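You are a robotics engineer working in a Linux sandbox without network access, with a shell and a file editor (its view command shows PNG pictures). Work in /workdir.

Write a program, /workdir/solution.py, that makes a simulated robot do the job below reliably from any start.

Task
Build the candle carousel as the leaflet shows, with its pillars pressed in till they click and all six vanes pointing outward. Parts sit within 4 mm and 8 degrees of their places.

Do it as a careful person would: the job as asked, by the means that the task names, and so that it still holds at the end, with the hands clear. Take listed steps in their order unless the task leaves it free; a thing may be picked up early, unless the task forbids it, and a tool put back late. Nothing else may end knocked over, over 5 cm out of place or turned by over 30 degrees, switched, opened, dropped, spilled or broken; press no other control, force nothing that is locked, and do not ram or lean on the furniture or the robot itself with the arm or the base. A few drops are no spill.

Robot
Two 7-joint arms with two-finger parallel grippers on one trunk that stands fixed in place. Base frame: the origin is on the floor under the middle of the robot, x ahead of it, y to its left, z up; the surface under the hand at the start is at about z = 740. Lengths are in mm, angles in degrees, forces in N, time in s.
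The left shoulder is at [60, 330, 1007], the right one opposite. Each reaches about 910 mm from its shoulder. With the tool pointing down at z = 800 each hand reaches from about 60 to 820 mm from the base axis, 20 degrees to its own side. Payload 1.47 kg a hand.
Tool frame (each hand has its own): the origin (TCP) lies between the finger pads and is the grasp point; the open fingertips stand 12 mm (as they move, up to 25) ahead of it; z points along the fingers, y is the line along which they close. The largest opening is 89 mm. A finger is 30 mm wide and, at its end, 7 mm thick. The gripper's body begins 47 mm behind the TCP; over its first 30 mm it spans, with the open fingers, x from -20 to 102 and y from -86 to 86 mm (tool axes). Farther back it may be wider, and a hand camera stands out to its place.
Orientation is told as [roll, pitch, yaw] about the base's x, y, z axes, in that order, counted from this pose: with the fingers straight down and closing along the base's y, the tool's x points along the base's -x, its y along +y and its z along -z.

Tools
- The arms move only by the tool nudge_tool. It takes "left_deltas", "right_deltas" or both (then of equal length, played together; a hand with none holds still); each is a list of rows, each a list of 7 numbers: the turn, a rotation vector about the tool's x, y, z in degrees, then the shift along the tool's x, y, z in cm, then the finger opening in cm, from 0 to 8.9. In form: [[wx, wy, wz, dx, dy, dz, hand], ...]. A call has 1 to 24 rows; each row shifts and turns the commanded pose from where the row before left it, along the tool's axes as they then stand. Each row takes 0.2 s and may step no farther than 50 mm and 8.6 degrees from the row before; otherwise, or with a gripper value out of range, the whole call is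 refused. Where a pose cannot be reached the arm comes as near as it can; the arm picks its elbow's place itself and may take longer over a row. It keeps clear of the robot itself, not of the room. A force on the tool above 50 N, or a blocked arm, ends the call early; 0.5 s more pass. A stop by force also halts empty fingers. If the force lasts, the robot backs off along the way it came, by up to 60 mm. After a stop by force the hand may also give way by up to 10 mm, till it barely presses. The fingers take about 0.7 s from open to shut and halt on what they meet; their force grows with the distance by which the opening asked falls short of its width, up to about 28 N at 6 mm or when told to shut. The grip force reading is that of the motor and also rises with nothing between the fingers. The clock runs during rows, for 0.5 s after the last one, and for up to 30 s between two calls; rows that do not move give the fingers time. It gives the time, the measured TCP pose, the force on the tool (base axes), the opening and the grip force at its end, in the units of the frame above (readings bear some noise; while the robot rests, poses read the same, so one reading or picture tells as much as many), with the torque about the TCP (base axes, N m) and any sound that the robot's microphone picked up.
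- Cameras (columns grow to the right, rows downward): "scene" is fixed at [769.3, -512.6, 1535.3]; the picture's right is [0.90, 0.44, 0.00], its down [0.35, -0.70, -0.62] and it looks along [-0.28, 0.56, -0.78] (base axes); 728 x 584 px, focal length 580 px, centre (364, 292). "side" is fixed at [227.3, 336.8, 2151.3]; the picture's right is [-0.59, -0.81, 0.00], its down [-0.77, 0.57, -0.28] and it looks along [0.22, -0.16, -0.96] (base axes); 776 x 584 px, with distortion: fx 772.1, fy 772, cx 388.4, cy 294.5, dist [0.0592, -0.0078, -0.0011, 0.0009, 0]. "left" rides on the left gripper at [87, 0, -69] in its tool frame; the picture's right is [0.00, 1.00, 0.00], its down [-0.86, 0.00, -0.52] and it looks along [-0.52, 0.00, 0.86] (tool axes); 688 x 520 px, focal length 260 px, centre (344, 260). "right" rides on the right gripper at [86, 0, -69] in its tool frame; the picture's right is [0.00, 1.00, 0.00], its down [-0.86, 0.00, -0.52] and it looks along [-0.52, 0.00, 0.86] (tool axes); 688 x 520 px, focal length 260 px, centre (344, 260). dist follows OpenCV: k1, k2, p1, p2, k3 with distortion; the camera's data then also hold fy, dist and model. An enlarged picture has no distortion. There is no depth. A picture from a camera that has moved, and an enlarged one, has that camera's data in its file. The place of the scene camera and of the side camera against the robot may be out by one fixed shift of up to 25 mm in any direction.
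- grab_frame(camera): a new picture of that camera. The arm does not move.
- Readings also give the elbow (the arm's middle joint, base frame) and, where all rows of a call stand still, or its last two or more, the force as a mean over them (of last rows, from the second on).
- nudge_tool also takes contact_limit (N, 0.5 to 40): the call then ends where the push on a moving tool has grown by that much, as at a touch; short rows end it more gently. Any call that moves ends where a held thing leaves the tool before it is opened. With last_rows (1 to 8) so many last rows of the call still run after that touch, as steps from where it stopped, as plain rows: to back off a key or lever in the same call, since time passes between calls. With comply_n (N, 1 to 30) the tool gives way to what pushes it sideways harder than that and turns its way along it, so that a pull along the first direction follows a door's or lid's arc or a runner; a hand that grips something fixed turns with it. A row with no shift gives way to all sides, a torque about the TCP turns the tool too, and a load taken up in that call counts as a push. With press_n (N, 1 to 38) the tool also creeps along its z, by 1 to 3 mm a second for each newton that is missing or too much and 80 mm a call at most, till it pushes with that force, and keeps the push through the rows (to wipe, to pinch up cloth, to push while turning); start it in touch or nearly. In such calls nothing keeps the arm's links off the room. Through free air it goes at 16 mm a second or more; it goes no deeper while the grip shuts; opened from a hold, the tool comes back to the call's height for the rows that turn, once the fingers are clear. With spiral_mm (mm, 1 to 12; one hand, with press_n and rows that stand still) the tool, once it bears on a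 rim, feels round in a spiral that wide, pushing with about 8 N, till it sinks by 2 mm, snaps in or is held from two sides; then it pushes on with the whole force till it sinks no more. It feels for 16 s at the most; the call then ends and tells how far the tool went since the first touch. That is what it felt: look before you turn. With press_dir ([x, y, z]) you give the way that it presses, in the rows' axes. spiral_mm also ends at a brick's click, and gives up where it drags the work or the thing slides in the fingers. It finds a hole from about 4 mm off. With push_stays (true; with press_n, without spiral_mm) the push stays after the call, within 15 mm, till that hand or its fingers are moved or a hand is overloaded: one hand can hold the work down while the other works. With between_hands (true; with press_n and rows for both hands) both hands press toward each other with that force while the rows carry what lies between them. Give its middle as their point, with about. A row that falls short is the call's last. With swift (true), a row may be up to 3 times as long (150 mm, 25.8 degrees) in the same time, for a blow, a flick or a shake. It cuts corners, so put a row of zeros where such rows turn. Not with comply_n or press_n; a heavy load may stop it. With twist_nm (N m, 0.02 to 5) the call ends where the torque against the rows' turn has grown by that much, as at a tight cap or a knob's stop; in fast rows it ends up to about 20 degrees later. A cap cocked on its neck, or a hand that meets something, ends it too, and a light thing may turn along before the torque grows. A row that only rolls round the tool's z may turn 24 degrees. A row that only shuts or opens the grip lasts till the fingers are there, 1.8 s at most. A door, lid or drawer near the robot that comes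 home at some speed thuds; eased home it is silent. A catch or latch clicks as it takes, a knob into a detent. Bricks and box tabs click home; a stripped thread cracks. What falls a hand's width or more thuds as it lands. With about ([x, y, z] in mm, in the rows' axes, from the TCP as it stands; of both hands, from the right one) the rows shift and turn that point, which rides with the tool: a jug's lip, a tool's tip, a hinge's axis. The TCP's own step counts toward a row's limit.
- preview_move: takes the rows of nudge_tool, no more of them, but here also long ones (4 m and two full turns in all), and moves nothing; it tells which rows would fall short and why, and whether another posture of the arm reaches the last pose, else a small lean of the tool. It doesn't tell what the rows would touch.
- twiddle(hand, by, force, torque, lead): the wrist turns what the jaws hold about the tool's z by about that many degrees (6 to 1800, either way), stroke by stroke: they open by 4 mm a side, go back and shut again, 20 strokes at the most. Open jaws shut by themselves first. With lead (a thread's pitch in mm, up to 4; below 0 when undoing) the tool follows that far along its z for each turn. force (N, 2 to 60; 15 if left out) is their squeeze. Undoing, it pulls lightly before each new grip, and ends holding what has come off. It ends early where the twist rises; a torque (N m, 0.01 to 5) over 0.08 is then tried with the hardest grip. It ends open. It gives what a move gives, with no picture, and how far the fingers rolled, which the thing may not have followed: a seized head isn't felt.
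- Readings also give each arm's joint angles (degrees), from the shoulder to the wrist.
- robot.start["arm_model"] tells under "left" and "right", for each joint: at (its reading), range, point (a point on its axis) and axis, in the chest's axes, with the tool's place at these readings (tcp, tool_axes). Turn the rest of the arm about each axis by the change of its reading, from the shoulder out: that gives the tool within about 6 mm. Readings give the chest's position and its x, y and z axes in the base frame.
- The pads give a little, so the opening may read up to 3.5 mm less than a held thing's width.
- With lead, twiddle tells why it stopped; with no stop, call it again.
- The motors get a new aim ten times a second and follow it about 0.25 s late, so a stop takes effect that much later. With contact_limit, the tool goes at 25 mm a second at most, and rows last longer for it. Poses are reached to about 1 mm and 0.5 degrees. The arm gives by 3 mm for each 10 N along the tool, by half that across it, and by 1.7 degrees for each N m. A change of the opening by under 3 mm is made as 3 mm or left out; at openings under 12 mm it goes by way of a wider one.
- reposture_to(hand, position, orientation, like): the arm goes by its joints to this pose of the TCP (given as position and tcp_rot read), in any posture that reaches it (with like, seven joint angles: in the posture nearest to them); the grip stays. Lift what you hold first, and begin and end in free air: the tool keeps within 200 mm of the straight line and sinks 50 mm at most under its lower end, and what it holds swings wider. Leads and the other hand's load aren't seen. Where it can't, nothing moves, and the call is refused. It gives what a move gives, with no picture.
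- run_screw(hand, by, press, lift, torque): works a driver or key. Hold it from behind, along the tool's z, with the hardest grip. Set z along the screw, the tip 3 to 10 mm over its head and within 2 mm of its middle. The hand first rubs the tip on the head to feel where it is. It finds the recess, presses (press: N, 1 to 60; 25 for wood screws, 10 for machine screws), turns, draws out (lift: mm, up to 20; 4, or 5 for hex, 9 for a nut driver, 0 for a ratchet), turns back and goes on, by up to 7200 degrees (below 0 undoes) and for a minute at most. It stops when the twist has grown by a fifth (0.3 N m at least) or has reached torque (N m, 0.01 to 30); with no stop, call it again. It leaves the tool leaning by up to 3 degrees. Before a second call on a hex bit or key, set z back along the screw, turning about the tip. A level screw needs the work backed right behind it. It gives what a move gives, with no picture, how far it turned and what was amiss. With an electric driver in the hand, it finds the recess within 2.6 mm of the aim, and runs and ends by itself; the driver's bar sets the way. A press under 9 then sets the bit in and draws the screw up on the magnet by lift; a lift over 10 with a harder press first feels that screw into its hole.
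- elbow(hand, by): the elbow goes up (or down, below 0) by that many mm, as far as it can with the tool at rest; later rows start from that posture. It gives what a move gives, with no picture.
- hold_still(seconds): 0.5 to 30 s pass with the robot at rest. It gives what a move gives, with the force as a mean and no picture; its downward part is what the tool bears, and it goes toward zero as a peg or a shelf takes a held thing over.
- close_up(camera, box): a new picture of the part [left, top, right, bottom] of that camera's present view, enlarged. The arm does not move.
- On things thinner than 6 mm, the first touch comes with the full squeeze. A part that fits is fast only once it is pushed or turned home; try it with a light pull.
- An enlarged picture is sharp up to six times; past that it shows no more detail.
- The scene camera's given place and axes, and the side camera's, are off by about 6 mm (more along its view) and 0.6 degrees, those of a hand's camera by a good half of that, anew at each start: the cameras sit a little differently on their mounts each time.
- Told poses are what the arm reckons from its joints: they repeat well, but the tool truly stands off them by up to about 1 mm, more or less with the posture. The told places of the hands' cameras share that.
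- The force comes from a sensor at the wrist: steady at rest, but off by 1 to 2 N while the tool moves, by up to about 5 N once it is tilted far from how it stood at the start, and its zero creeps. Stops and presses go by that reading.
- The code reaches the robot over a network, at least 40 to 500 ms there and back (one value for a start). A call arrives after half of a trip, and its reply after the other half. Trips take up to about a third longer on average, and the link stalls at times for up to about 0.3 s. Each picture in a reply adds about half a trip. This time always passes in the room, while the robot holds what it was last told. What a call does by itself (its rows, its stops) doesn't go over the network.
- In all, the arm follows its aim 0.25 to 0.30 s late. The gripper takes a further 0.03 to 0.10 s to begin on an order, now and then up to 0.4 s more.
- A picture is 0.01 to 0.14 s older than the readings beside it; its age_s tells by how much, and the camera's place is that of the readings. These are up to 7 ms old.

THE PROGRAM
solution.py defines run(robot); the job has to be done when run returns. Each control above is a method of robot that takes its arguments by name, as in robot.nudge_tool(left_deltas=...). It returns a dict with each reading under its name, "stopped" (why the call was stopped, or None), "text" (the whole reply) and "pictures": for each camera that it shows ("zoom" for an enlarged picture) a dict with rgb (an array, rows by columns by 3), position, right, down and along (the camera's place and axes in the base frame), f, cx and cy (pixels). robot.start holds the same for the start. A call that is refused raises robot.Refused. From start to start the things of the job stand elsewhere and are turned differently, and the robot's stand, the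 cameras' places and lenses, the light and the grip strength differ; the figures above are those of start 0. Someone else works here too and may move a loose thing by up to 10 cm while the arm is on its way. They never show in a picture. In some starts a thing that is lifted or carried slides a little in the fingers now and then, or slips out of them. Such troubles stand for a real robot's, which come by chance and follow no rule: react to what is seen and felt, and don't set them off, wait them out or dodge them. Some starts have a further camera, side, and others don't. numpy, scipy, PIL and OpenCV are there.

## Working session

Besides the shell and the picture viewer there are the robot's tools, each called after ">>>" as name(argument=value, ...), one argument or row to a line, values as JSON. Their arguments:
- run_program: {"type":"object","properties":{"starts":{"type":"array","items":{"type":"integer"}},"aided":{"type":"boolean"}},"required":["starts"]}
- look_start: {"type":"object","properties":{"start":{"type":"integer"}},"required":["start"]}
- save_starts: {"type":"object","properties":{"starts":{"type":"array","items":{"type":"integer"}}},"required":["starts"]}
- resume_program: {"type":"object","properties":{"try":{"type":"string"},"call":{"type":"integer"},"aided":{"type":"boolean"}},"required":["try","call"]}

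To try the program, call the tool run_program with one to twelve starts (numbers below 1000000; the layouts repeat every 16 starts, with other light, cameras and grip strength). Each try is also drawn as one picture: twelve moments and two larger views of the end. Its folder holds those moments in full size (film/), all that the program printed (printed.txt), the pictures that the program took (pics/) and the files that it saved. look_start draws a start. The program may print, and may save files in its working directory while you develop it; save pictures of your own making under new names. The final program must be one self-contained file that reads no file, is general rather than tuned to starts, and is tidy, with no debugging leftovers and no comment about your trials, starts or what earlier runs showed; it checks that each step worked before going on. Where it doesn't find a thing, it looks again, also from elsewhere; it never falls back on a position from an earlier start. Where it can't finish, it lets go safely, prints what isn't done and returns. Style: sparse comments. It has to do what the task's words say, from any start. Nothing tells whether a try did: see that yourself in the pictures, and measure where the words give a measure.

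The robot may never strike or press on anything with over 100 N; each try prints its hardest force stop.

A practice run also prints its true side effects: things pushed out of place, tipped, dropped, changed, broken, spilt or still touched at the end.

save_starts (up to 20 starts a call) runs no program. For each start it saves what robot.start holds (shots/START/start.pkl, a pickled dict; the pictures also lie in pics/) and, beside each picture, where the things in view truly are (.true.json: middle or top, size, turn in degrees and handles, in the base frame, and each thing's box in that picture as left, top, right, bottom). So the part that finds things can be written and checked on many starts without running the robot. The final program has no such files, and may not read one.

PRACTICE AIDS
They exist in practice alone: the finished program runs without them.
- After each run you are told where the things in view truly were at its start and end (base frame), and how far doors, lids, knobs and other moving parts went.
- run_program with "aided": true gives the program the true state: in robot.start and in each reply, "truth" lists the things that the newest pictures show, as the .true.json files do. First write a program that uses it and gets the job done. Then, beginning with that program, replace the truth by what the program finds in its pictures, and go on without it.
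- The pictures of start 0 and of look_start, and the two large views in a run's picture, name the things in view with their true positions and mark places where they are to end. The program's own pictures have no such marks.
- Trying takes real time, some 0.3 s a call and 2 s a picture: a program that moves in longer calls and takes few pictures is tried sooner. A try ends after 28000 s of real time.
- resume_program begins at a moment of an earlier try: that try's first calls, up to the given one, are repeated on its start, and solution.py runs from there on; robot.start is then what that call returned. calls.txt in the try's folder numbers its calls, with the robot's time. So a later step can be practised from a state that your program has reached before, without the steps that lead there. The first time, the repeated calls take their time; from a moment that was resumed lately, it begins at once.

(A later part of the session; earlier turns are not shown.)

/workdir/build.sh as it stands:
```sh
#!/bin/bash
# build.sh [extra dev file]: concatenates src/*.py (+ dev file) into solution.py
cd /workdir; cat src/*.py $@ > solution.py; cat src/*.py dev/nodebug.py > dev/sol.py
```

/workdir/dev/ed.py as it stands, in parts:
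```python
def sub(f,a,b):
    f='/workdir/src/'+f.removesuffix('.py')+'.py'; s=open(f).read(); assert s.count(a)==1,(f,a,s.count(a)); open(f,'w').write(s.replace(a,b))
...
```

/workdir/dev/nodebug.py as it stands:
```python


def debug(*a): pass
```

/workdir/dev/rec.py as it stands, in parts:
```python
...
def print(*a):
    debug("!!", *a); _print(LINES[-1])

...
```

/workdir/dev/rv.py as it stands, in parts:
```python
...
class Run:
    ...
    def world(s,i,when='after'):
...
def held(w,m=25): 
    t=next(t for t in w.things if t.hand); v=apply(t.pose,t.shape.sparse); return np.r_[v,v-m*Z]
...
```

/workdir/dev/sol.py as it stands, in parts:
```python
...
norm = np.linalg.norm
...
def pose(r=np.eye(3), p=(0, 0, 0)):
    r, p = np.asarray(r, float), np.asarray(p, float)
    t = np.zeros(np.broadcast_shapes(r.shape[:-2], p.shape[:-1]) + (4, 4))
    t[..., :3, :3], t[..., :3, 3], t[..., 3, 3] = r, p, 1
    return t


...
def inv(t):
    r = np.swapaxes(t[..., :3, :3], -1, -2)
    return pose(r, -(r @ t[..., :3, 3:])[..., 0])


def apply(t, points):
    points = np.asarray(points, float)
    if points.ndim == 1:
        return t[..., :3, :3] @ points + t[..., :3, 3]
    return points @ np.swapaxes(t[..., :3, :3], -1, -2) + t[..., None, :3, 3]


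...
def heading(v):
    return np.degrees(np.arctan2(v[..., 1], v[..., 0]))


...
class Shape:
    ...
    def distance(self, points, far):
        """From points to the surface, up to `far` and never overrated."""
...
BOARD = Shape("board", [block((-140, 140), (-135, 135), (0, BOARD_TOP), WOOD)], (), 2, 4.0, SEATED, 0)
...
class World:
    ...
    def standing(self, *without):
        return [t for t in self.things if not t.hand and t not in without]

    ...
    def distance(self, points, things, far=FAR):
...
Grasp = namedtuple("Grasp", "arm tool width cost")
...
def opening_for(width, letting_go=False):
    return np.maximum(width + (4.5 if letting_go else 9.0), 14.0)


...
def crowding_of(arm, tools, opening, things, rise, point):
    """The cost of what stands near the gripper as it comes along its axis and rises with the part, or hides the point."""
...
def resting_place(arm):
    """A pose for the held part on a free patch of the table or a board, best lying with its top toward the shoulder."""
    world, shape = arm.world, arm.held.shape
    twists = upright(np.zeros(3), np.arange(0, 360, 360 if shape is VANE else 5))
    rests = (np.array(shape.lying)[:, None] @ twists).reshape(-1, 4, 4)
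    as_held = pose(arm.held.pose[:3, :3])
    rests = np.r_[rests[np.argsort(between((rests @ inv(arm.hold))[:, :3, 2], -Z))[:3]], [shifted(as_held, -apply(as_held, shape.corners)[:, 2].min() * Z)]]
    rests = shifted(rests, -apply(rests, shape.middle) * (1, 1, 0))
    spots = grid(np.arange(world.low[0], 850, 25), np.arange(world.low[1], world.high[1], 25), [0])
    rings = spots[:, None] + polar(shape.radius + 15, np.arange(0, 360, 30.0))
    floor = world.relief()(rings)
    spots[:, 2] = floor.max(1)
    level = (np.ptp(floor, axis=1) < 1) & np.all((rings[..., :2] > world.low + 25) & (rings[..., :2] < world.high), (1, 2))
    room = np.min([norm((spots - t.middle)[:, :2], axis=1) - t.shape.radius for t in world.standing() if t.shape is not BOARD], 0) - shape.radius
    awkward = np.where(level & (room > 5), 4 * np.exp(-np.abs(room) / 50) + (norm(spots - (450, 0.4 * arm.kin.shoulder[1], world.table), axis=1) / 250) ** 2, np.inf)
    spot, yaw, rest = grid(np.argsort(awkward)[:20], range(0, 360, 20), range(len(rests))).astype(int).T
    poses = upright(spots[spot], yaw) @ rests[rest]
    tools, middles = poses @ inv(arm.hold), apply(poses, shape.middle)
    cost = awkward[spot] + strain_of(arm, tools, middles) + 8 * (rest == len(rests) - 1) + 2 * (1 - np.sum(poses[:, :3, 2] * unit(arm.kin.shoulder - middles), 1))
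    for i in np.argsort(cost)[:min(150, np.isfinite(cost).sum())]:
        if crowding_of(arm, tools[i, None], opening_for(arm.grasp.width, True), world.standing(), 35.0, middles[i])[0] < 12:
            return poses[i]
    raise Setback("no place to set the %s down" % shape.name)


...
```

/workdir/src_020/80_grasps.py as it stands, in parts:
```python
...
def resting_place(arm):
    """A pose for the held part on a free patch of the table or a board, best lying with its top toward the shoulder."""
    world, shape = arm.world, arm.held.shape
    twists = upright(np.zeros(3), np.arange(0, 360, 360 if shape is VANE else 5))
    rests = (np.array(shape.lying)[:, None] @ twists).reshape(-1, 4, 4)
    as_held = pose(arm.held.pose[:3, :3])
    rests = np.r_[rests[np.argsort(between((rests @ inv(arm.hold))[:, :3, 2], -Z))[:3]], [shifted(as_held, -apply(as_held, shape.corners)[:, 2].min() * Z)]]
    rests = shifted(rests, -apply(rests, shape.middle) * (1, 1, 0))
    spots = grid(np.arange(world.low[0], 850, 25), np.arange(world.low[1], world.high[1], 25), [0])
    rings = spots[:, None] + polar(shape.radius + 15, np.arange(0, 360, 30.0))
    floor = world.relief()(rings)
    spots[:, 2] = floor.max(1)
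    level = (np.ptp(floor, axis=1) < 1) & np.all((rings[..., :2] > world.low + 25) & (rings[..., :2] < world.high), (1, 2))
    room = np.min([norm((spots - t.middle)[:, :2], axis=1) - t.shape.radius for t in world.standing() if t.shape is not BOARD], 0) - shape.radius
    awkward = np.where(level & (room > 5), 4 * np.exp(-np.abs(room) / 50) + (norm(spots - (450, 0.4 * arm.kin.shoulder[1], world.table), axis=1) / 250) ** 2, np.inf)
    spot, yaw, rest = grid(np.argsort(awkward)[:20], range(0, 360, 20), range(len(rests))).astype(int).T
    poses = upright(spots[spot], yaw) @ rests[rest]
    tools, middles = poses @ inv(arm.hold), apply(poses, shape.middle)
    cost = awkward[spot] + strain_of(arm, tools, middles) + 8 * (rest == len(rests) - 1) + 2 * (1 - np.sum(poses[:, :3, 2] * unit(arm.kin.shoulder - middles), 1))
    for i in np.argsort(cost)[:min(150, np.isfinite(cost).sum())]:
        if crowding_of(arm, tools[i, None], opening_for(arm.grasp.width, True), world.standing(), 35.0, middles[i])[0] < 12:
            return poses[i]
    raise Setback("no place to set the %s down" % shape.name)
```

View /workdir/v/a.png

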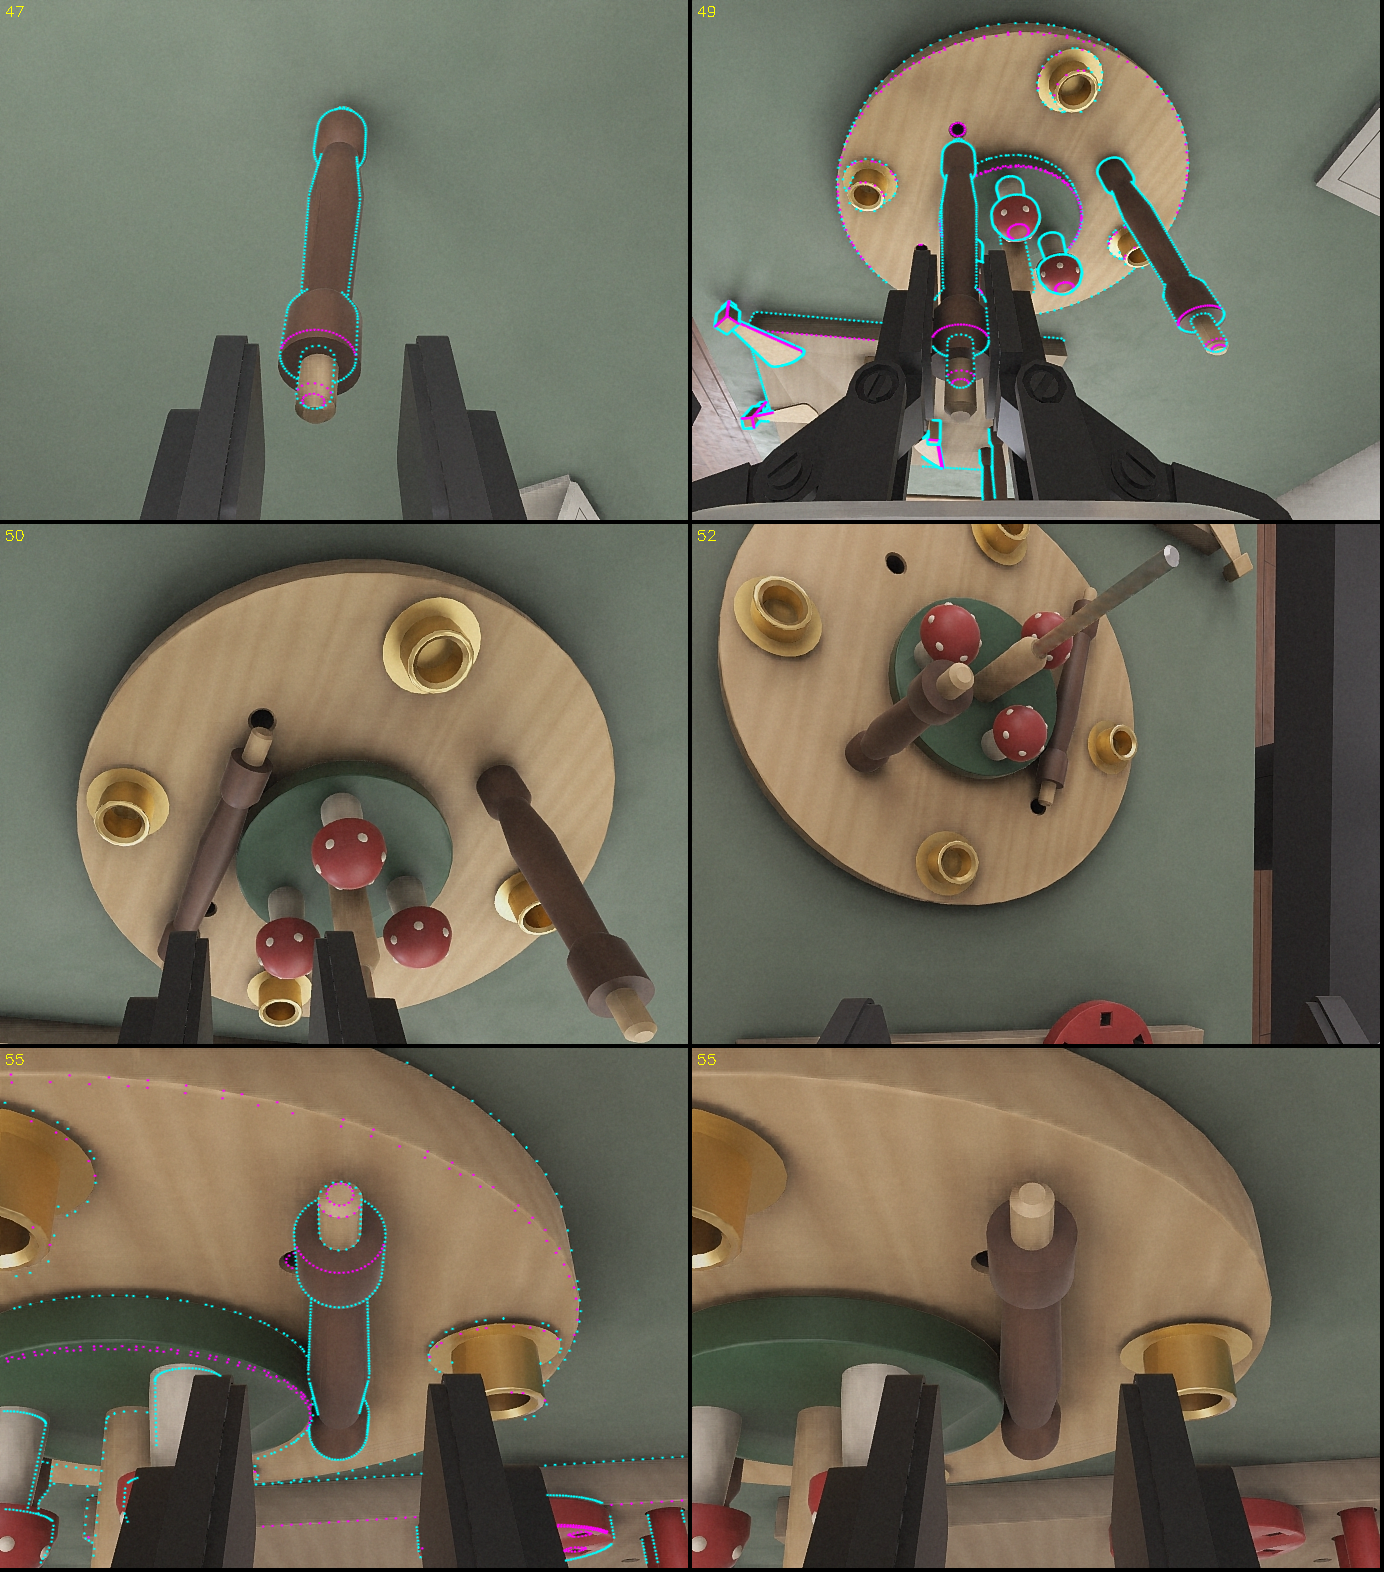

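```bash
cd /workdir/dev && sed -n '/1138.1/,/1215/p' ../runs/021_start35/debug.txt | head -14; sed -n '/179.3/,/330/p' ../runs/021_start38/debug.txt | head -24; python3 rv.py 21 35 83 84 85 86 && cp ../v/a.png ../v/b.png; python3 rv.py 21 38 19 20 21 22
```

```text
1138.1 c544 p82 !! Setback: TEST set down hub
1148.5 c553 p84 PLAN hub left 0.84 18.00 [591. 318. 797.   0.  -0.  66.] False
1159.6 c558 p85 pick hub 0.06 [ 0.  -0.3 -0. ] [-0.1 -0.  -0.1]
1159.6 c558 p85 !! Setback: the hub is no longer where it was
1172.6 c567 p87 PLAN hub left 0.87 18.00 [ 616.  397.  796.   -1.    0. -154.] False
1179.4 c571 p88 pick hub 0.76 [-0.6 -0.5  0.1] [ 0.9  0.  -0. ]
1183.9 c572 p88 close False 0.52
1185.3 c573 p88 width 17.60 [0.6 0.2 0.1]
1187.7 c574 p88 seating left 0.48
1195.6 c578 p89 carousel 0.82 [0.3 0.  0. ] [-0.3  0.  -0. ]
1195.6 c578 p89 held 0.69 [ 0.1  0.  -0.2] [-0.   0.3  0.2] 1
1208.1 c582 p89 down 0 True 0.15 [ 0.3 -0.2  0.3] [0. 0. 0.] [  0.4  -0.1 -11.9]
1212.8 c586 p90 carousel 0.81 [-0.  -0.1  0.1] [-0.2  0.  -0. ]
1212.8 c586 p90 rotor hub 0.73 [-0.   0.2 -0. ] [ 0.1 -0.2 -0.2] 1
 179.3 c102 p18 !! Setback: TEST set down turntable
 201.5 c114 p20 PLAN turntable left 1.86 5.00 [ 711. -114.  851.  -19.  -21.  177.] False
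 216.2 c119 p20 short left [32. 47.  2. 73.  4. 33. 28.] [692. -99. 880. -18. -20. 177.] [ 695. -100.  891.  -19.  -21.  177.]
 220.2 c121 p20 short left [32. 46.  3. 73.  4. 34. 27.] [ 697. -100.  901.  -19.  -21.  177.] [ 695. -100.  891.  -19.  -21.  177.]
 225.2 c125 p21 pick turntable 0.47 [ 1.6  2.  -0.3] [ 1.1 -0.3 -1.5]
 225.2 c125 p21 !! Setback: the turntable is no longer where it was
 243.9 c136 p23 PLAN turntable right 1.23 5.00 [ 731. -111.  847.   -7.  -12. -121.] False
 255.0 c141 p24 pick turntable 0.68 [-0.1  1.8 -1.8] [-0.  -0.6 -1.1]
 259.9 c142 p24 close False 0.88
 261.2 c143 p24 width 6.00 [-0.7 -0.4  3.3]
 263.4 c144 p24 seating right 0.67
 269.7 c148 p25 carousel 0.89 [-0.4 -0.5  0.3] [ 0. -0.  0.]
 269.7 c148 p25 held 0.69 [ 0.1 -0.4 -0.5] [ 0.8 -0.4 -0.5] 1
 283.7 c156 p26 held 0.63 [ 2.1 -0.2 -1.7] [-0.2 -1.2 -0.4] 2
 296.5 c160 p26 down 0 True 11.70 [ 0.2  0.2 -0.2] [0. 0. 0.] [ 0.5 -0.3 -2.3]
 299.4 c161 p26 on 10.42 [ 0.7  0.6 -1. ]
 306.0 c165 p26 down 1 True 10.41 [ 0.5 -0.1 -1.4] [-0.5  0.   0. ] [-0.7  0.  -3.6]
 308.7 c166 p26 on 10.92 [ 0.  -0.3 -0.4]
 315.0 c170 p26 down 2 True 10.97 [ 0.3  0.1 -0.7] [-0.5  0.5  0. ] [-0.6  0.4 -3. ]
 317.6 c171 p26 on 10.50 [ 0.5  0.1 -1.4]
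 321.8 c175 p27 carousel 0.91 [-0.1 -0.1  0.2] [ 0.1 -0.  -0. ]
 321.8 c175 p27 held 0.70 [-0.1 -0.2  3.1] [-0.5 -0.6 -0.4] 1
 333.2 c181 p28 held 0.67 [ 0.5 -0.3  0.4] [-0.7 -0.6 -1. ] 2
 346.9 c184 p28 down 0 True -1.52 [0.4 0.4 0. ] [0. 0. 0.] [  0.1   0.3 -15.5]
```

View /workdir/v/b.png

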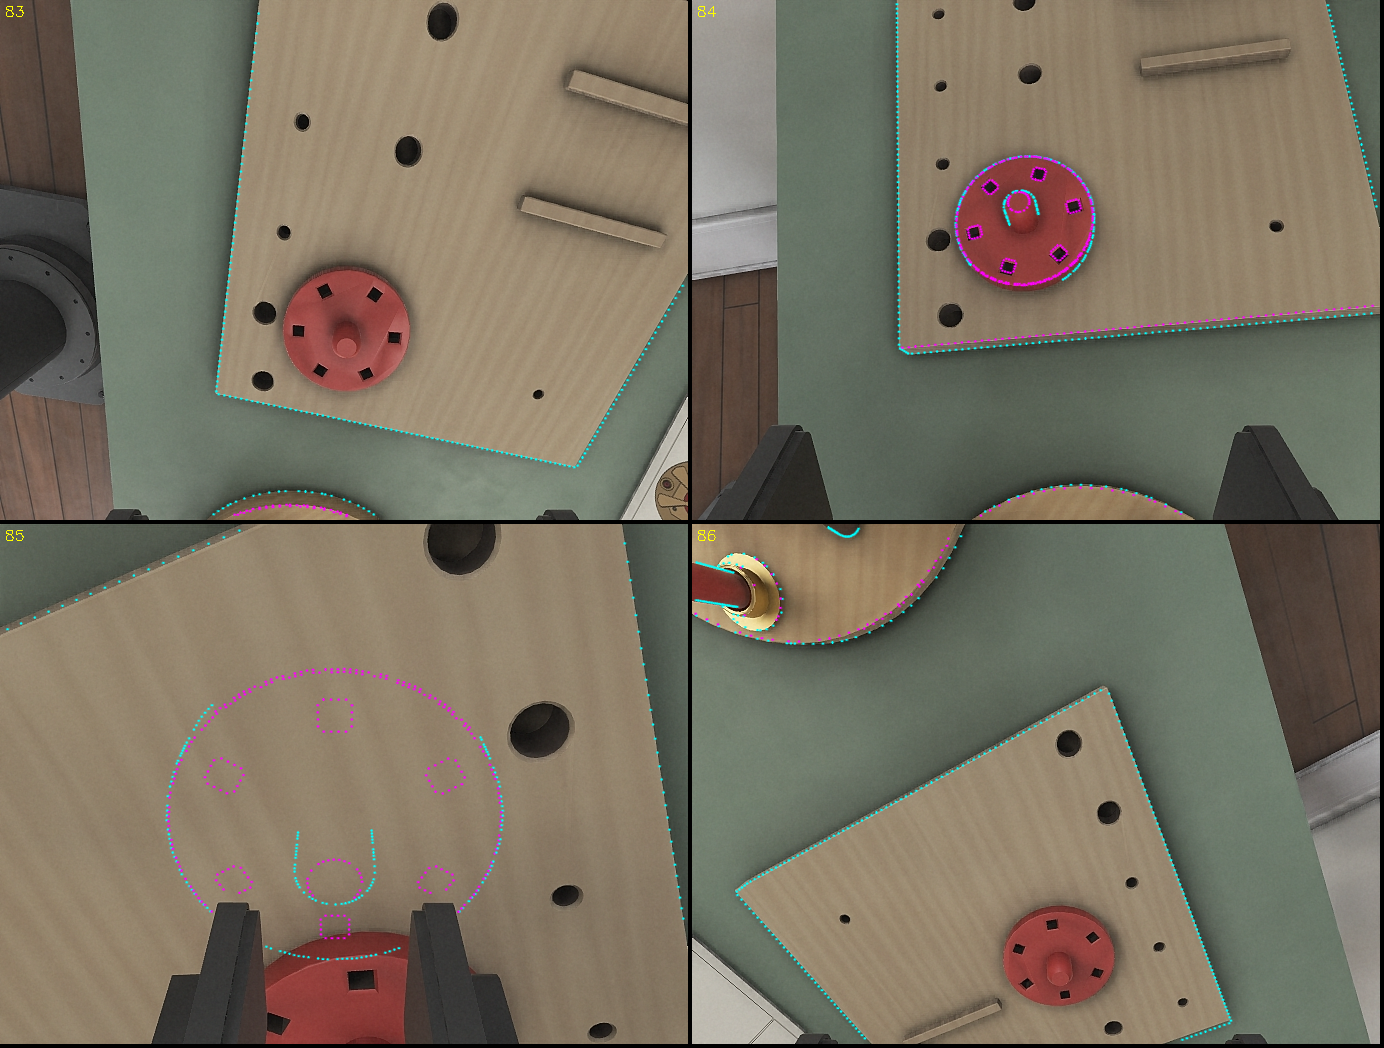

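View /workdir/v/a.png

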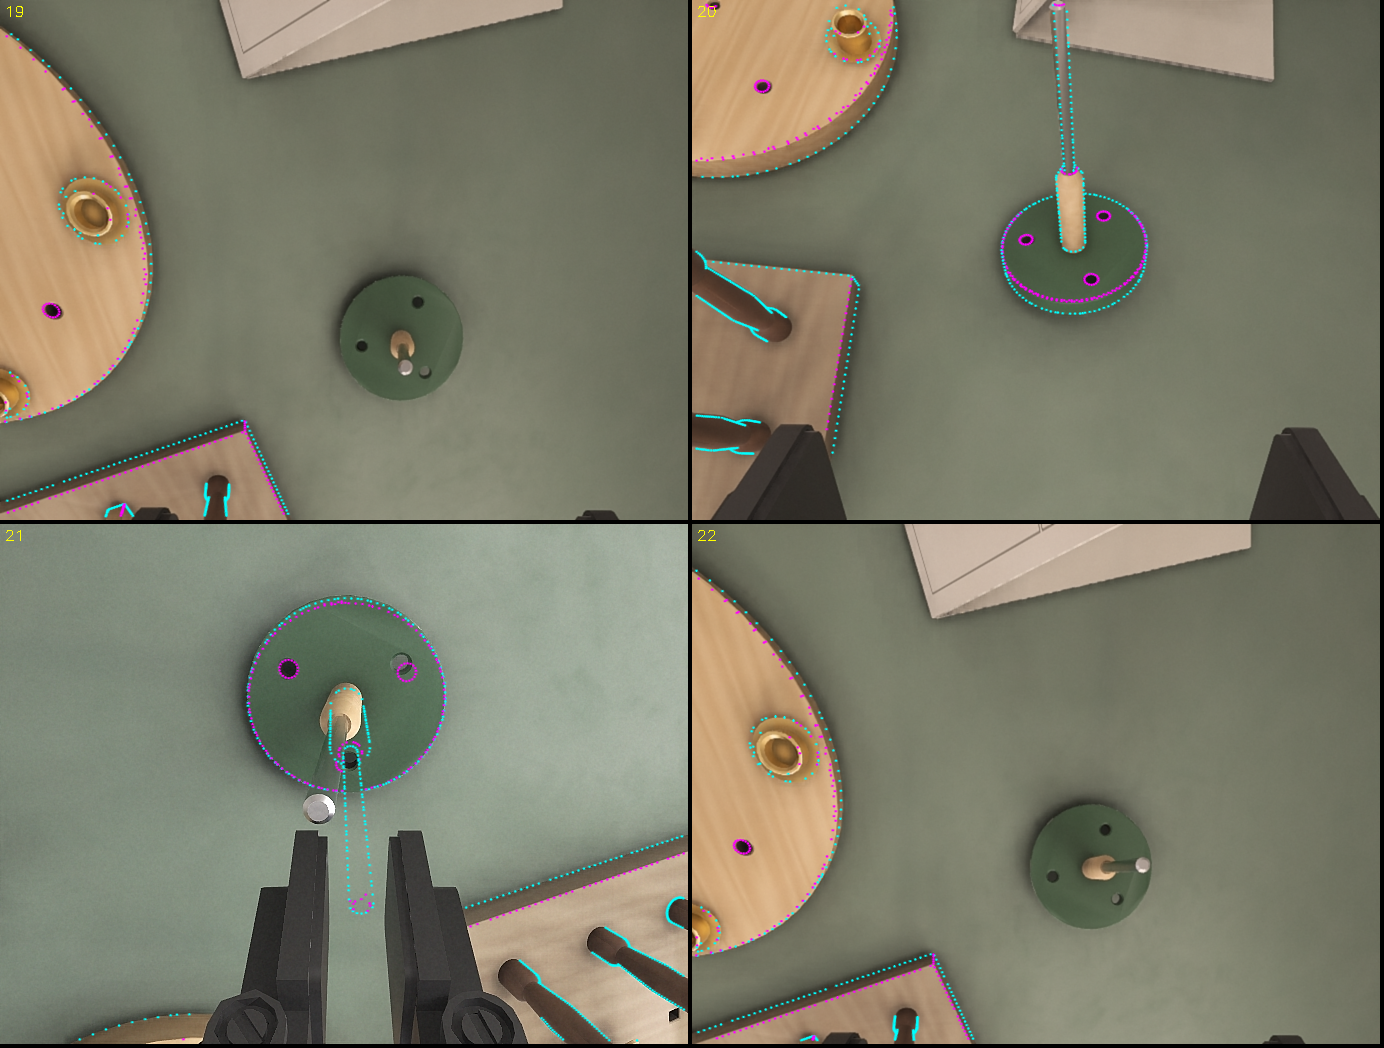

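```bash
cd /workdir/dev && cat > t24.py <<'EOF'
"""resting_place on every recorded state with a held part"""
import sys
from rv import *
from multiprocessing import Pool
def one(d):
    n,s=int(d.split('/')[-1][:3]),int(d.split('start')[-1])
    r=Run(n,s); out=[]; last=None
    for i,e in enumerate(r.R['shots']):
        st=e.get('after')
        if not st: continue
        h=[(k,x[0]) for k,x in enumerate(st) if x[4]==e['side']]
        if not h: last=None; continue
        if h==last: continue
        last=h
        if h[0][1] in [o[0] for o in out[-2:]] and len(out)>1 and out[-2][0]==h[0][1]: continue
        w=r.world(i); a=r.arms[e['side']]; a.tool=e['tool']; a.width=e['width']; a.grasp=Grasp(a,inv(a.hold),e['width'],0)
        t=time.time()
        try: p=resting_place(a); res='ok z=%.2f'%p[2,2]
        except Setback: res='FAIL'
        out.append((h[0][1],res,i,time.time()-t))
    return d,out
if __name__=='__main__':
    from collections import Counter
    c=Counter()
    for d,out in Pool(2).imap(one,sorted(glob.glob('/workdir/runs/'+sys.argv[1]))):
        print(d[-12:],' '.join('%s:%s@%d'%(n[:4],r,i) for n,r,i,t in out), 'max t %.1f'%max(o[3] for o in out))
        for n,r,*_ in out: c[n,r[:2]]+=1
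    print(sorted(c.items()))
EOF
export OPENBLAS_NUM_THREADS=1; python3 t24.py '02[01]*'
```

```text
/020_start16 turn:ok z=1.00@19 toad:ok z=0.18@23 toad:ok z=1.00@27 pill:FAIL@35 pill:FAIL@39 top :FAIL@58 cand:FAIL@61 cand:FAIL@65 hub:ok z=1.00@78 vane:ok z=0.80@82 vane:ok z=0.80@86 max t 0.1
/020_start26 turn:ok z=0.93@19 toad:ok z=1.00@23 toad:ok z=1.00@27 pill:ok z=1.00@35 pill:ok z=1.00@39 top :FAIL@58 cand:ok z=1.00@61 cand:ok z=1.00@65 hub:ok z=1.00@77 vane:ok z=0.80@80 vane:ok z=0.80@84 max t 0.1
/020_start27 turn:ok z=0.93@19 toad:ok z=1.00@26 toad:ok z=1.00@30 pill:ok z=1.00@39 pill:ok z=1.00@41 top :FAIL@64 cand:FAIL@67 cand:FAIL@71 hub:ok z=1.00@83 vane:ok z=0.00@86 vane:ok z=0.80@88 max t 0.1
/020_start28 turn:ok z=0.93@19 toad:ok z=-1.00@24 toad:ok z=1.00@26 pill:ok z=1.00@38 pill:ok z=1.00@42 top :FAIL@61 cand:ok z=1.00@64 cand:ok z=1.00@68 hub:ok z=1.00@80 vane:ok z=0.00@83 vane:ok z=-0.00@85 max t 0.1
/020_start29 turn:FAIL@19 toad:ok z=1.00@23 toad:ok z=1.00@27 pill:ok z=1.00@35 pill:ok z=1.00@39 top :FAIL@58 cand:ok z=1.00@61 cand:ok z=1.00@65 hub:ok z=1.00@77 vane:ok z=0.80@80 vane:ok z=0.80@84 max t 0.1
/020_start30 turn:ok z=0.93@19 toad:ok z=0.18@23 toad:ok z=1.00@27 pill:ok z=1.00@35 pill:FAIL@39 top :FAIL@58 cand:FAIL@61 cand:FAIL@65 hub:ok z=1.00@77 vane:ok z=0.80@80 vane:ok z=0.80@84 max t 0.1
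/021_start33 turn:ok z=1.00@25 toad:ok z=-1.00@29 toad:ok z=1.00@31 pill:ok z=-0.00@46 pill:ok z=1.00@48 top :FAIL@77 cand:FAIL@80 cand:FAIL@84 hub:ok z=1.00@99 vane:ok z=0.80@102 vane:ok z=0.80@106 max t 0.2
/021_start35 turn:FAIL@19 toad:ok z=0.18@23 toad:ok z=1.00@27 pill:FAIL@35 pill:FAIL@39 top :FAIL@58 cand:ok z=1.00@64 cand:FAIL@71 hub:ok z=1.00@89 vane:ok z=0.41@92 vane:ok z=0.80@96 max t 0.1
/021_start38 turn:ok z=0.93@25 turn:ok z=0.93@27 toad:ok z=1.00@31 toad:ok z=1.00@35 pill:ok z=1.00@46 pill:ok z=1.00@56 top :FAIL@75 cand:ok z=1.00@81 cand:ok z=1.00@83 hub:ok z=1.00@104 vane:ok z=0.00@107 vane:ok z=0.80@110 max t 0.1
/021_start40 turn:ok z=0.93@22 toad:ok z=1.00@26 toad:ok z=1.00@30 pill:ok z=1.00@44 pill:ok z=1.00@51 top :FAIL@70 cand:ok z=1.00@76 cand:ok z=1.00@83 hub:ok z=1.00@101 vane:ok z=0.00@104 vane:ok z=0.80@106 max t 0.1
/021_start42 turn:FAIL@25 toad:ok z=1.00@29 toad:ok z=1.00@33 pill:FAIL@41 pill:ok z=1.00@48 top :FAIL@75 cand:ok z=1.00@81 cand:ok z=1.00@88 hub:ok z=1.00@103 vane:ok z=0.80@106 vane:ok z=0.80@110 max t 0.1
/021_start45 turn:FAIL@19 toad:ok z=1.00@23 toad:ok z=1.00@27 pill:ok z=1.00@38 pill:FAIL@42 top :FAIL@61 cand:ok z=1.00@67 cand:ok z=1.00@69 hub:ok z=1.00@93 vane:ok z=0.80@96 vane:ok z=0.80@100 max t 0.7
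[(('candle', 'FA'), 9), (('candle', 'ok'), 15), (('hub', 'ok'), 12), (('pillar', 'FA'), 7), (('pillar', 'ok'), 17), (('toadstool', 'ok'), 24), (('top plate', 'FA'), 12), (('turntable', 'FA'), 4), (('turntable', 'ok'), 9), (('vane', 'ok'), 24)]
```

```bash
cd /workdir/dev && grep -n "room = np.min" ../src/80_grasps.py && python3 - <<'EOF'
from ed import *
sub('80_grasps', '''    room = np.min([norm((spots - t.middle)[:, :2], axis=1) - t.shape.radius for t in world.standing() if t.shape is not BOARD], 0) - shape.radius
''','''    above = spots + np.array([10, 60])[:, None, None] * Z
    room = np.min([t.shape.distance(apply(inv(t.pose), above), 300.0) for t in world.standing() if t.shape is not BOARD], (0, 1)) - shape.radius
''') if False else None
EOF
cat ed.py
```

```text
292:    room = np.min([norm((spots - t.middle)[:, :2], axis=1) - t.shape.radius for t in world.standing() if t.shape is not BOARD], 0) - shape.radius
def sub(f,a,b):
    f='/workdir/src/'+f.removesuffix('.py')+'.py'; s=open(f).read(); assert s.count(a)==1,(f,a,s.count(a)); open(f,'w').write(s.replace(a,b))
def cut(f,a,b,new):
    f='/workdir/src/'+f.removesuffix('.py')+'.py'; s=open(f).read(); assert s.count(a)==1,(f,a,s.count(a)); i=s.index(a); j=s.index(b,i) if b else len(s); open(f,'w').write(s[:i]+new+s[j:])
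```

```bash
cd /workdir/dev && python3 - <<'EOF'
from ed import *
sub('80_grasps', '''    room = np.min([norm((spots - t.middle)[:, :2], axis=1) - t.shape.radius for t in world.standing() if t.shape is not BOARD], 0) - shape.radius
''','''    over = spots + np.array([10, 60])[:, None, None] * Z
    room = np.min([t.shape.distance(apply(inv(t.pose), over), 300.0) for t in world.standing() if t.shape is not BOARD], (0, 1))
    room -= shape.radius
''')
EOF
cd /workdir && ./build.sh dev/rec.py && cd dev && export OPENBLAS_NUM_THREADS=1 && python3 t24.py '02[01]*' | tail -5
cat > t25.py <<'EOF'
from rv import *
r=Run(int(sys.argv[1]),int(sys.argv[2])); w=r.world(int(sys.argv[3]))
print(w.low,w.high)
for t in w.things: print(t.shape.name, t.pose[:3,3].round(), heading(t.pose[:3,0]).round(), round(t.shape.radius))
EOF
python3 t25.py 21 35 58 | head -12
```

```text
/021_start38 turn:ok z=0.93@25 turn:ok z=0.93@27 toad:ok z=1.00@31 toad:ok z=1.00@35 pill:ok z=1.00@46 pill:ok z=1.00@56 top :FAIL@75 cand:ok z=1.00@81 cand:ok z=1.00@83 hub:ok z=1.00@104 vane:ok z=0.00@107 vane:ok z=0.80@110 max t 0.1
/021_start40 turn:ok z=0.93@22 toad:ok z=1.00@26 toad:ok z=1.00@30 pill:ok z=1.00@44 pill:ok z=1.00@51 top :ok z=1.00@70 cand:ok z=1.00@76 cand:ok z=1.00@83 hub:ok z=1.00@101 vane:ok z=0.00@104 vane:ok z=0.80@106 max t 1.9
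/021_start42 turn:FAIL@25 toad:ok z=1.00@29 toad:ok z=1.00@33 pill:FAIL@41 pill:ok z=1.00@48 top :ok z=1.00@75 cand:ok z=1.00@81 cand:ok z=1.00@88 hub:ok z=1.00@103 vane:ok z=0.80@106 vane:ok z=0.80@110 max t 0.1
/021_start45 turn:FAIL@19 toad:ok z=1.00@23 toad:ok z=1.00@27 pill:ok z=1.00@38 pill:FAIL@42 top :FAIL@61 cand:ok z=1.00@67 cand:ok z=1.00@69 hub:ok z=1.00@93 vane:ok z=0.80@96 vane:ok z=0.80@100 max t 0.8
[(('candle', 'ok'), 24), (('hub', 'ok'), 12), (('pillar', 'FA'), 9), (('pillar', 'ok'), 15), (('toadstool', 'ok'), 24), (('top plate', 'FA'), 8), (('top plate', 'ok'), 4), (('turntable', 'FA'), 4), (('turntable', 'ok'), 9), (('vane', 'ok'), 24)]
[ 416. -532.] [1212.  660.]
base [590.  57. 760.] -42.0 109
board [ 624. -253.  740.] 3.0 195
board [655. 381. 740.] -3.0 195
leaflet [851. 340. 740.] 3.0 263
top plate [594.  -7. 946.] 48.0 80
turntable [590.  57. 762.] -35.0 81
hub [618. 311. 758.] -34.0 44
candle [610. 483. 742.] 2.0 40
candle [540. 269. 742.] -23.0 40
candle [607. 425. 742.] -9.0 40
candle [537. 319. 742.] -12.0 40
```

```bash
cd /workdir/dev && cat > t25.py <<'EOF'
from rv import *
import inspect
src=inspect.getsource(sol.resting_place).replace("    for i in np.argsort(cost)[:min(150","    print('spots',np.isfinite(awkward).sum(),'level',level.sum(),'room',(room>5).sum(),'finite',np.isfinite(cost).sum(),spots[np.argsort(awkward)[:4]].tolist(),[round(float(crowding_of(arm, tools[i, None], opening_for(arm.grasp.width, True), world.standing(), 35.0, middles[i])[0]),1) for i in np.argsort(cost)[:150:15]], rest[np.argsort(cost)[:150:15]])\n    for i in np.argsort(cost)[:min(150")
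exec(src,sol.__dict__)
for a in sys.argv[1:]:
    n,s,i=map(int,a.split(',')); r=Run(n,s); w=r.world(i); e=r.R['shots'][i]
    arm=r.arms[e['side']]; arm.tool=e['tool']; arm.width=e['width']; arm.grasp=Grasp(arm,inv(arm.hold),e['width'],0)
    print(a,arm.held.shape.name,arm.side,end=' ')
    try: print(sol.resting_place(arm)[:3,3])
    except Setback as x: print(x)
EOF
python3 t25.py 21,35,58 21,38,75 21,42,25 21,42,41 21,45,19 21,45,42 21,45,61
```

```text
21,35,58 top plate left spots 14 level 55 room 277 finite 0 [[841.0, -57.0, 740.0], [841.0, -32.0, 740.0], [841.0, -82.0, 740.0], [816.0, -57.0, 740.0]] [inf, inf, inf, inf, inf, inf, inf, inf, inf, inf] [0 3 2 1 0 3 2 1 0 3]
no place to set the top plate down
21,38,75 top plate left spots 155 level 261 room 492 finite 0 [[747.0, -157.0, 740.0], [722.0, -157.0, 740.0], [722.0, -132.0, 740.0], [747.0, -182.0, 740.0]] [inf, inf, inf, inf, inf, inf, inf, inf, inf, inf] [0 3 2 1 0 3 2 1 0 3]
no place to set the top plate down
21,42,25 turntable left spots 108 level 235 room 354 finite 0 [[747.0, -130.0, 740.0], [772.0, -155.0, 740.0], [747.0, -155.0, 740.0], [772.0, -130.0, 740.0]] [inf, inf, inf, inf, inf, inf, inf, inf, inf, inf] [0 3 2 1 0 3 2 1 0 3]
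no place to set the turntable down
21,42,41 pillar left spots 145 level 288 room 493 finite 0 [[747.0, -105.0, 740.0], [747.0, -130.0, 740.0], [747.0, -155.0, 740.0], [722.0, -155.0, 740.0]] [inf, inf, inf, inf, inf, inf, inf, inf, inf, inf] [0 3 2 1 0 3 2 1 0 3]
no place to set the pillar down
21,45,19 turntable left spots 2 level 18 room 181 finite 0 [[841.0, 33.0, 740.0], [841.0, -367.0, 740.0], [841.0, 508.0, 775.248046875], [841.0, 533.0, 775.248046875]] [inf, inf, inf, inf, inf, inf, inf, inf, inf, inf] [0 3 2 1 0 3 2 1 0 3]
no place to set the turntable down
21,45,42 pillar right spots 11 level 49 room 312 finite 0 [[841.0, -367.0, 740.0], [816.0, -367.0, 740.0], [841.0, -342.0, 740.0], [841.0, -17.0, 740.0]] [inf, inf, inf, inf, inf, inf, inf, inf, inf, inf] [0 3 2 1 0 3 2 1 0 3]
no place to set the pillar down
21,45,61 top plate left spots 2 level 31 room 303 finite 0 [[841.0, 33.0, 740.0], [841.0, -367.0, 740.0], [841.0, 508.0, 758.0279541015625], [841.0, 533.0, 758.0279541015625]] [inf, inf, inf, inf, inf, inf, inf, inf, inf, inf] [0 3 2 1 0 3 2 1 0 3]
no place to set the top plate down
```

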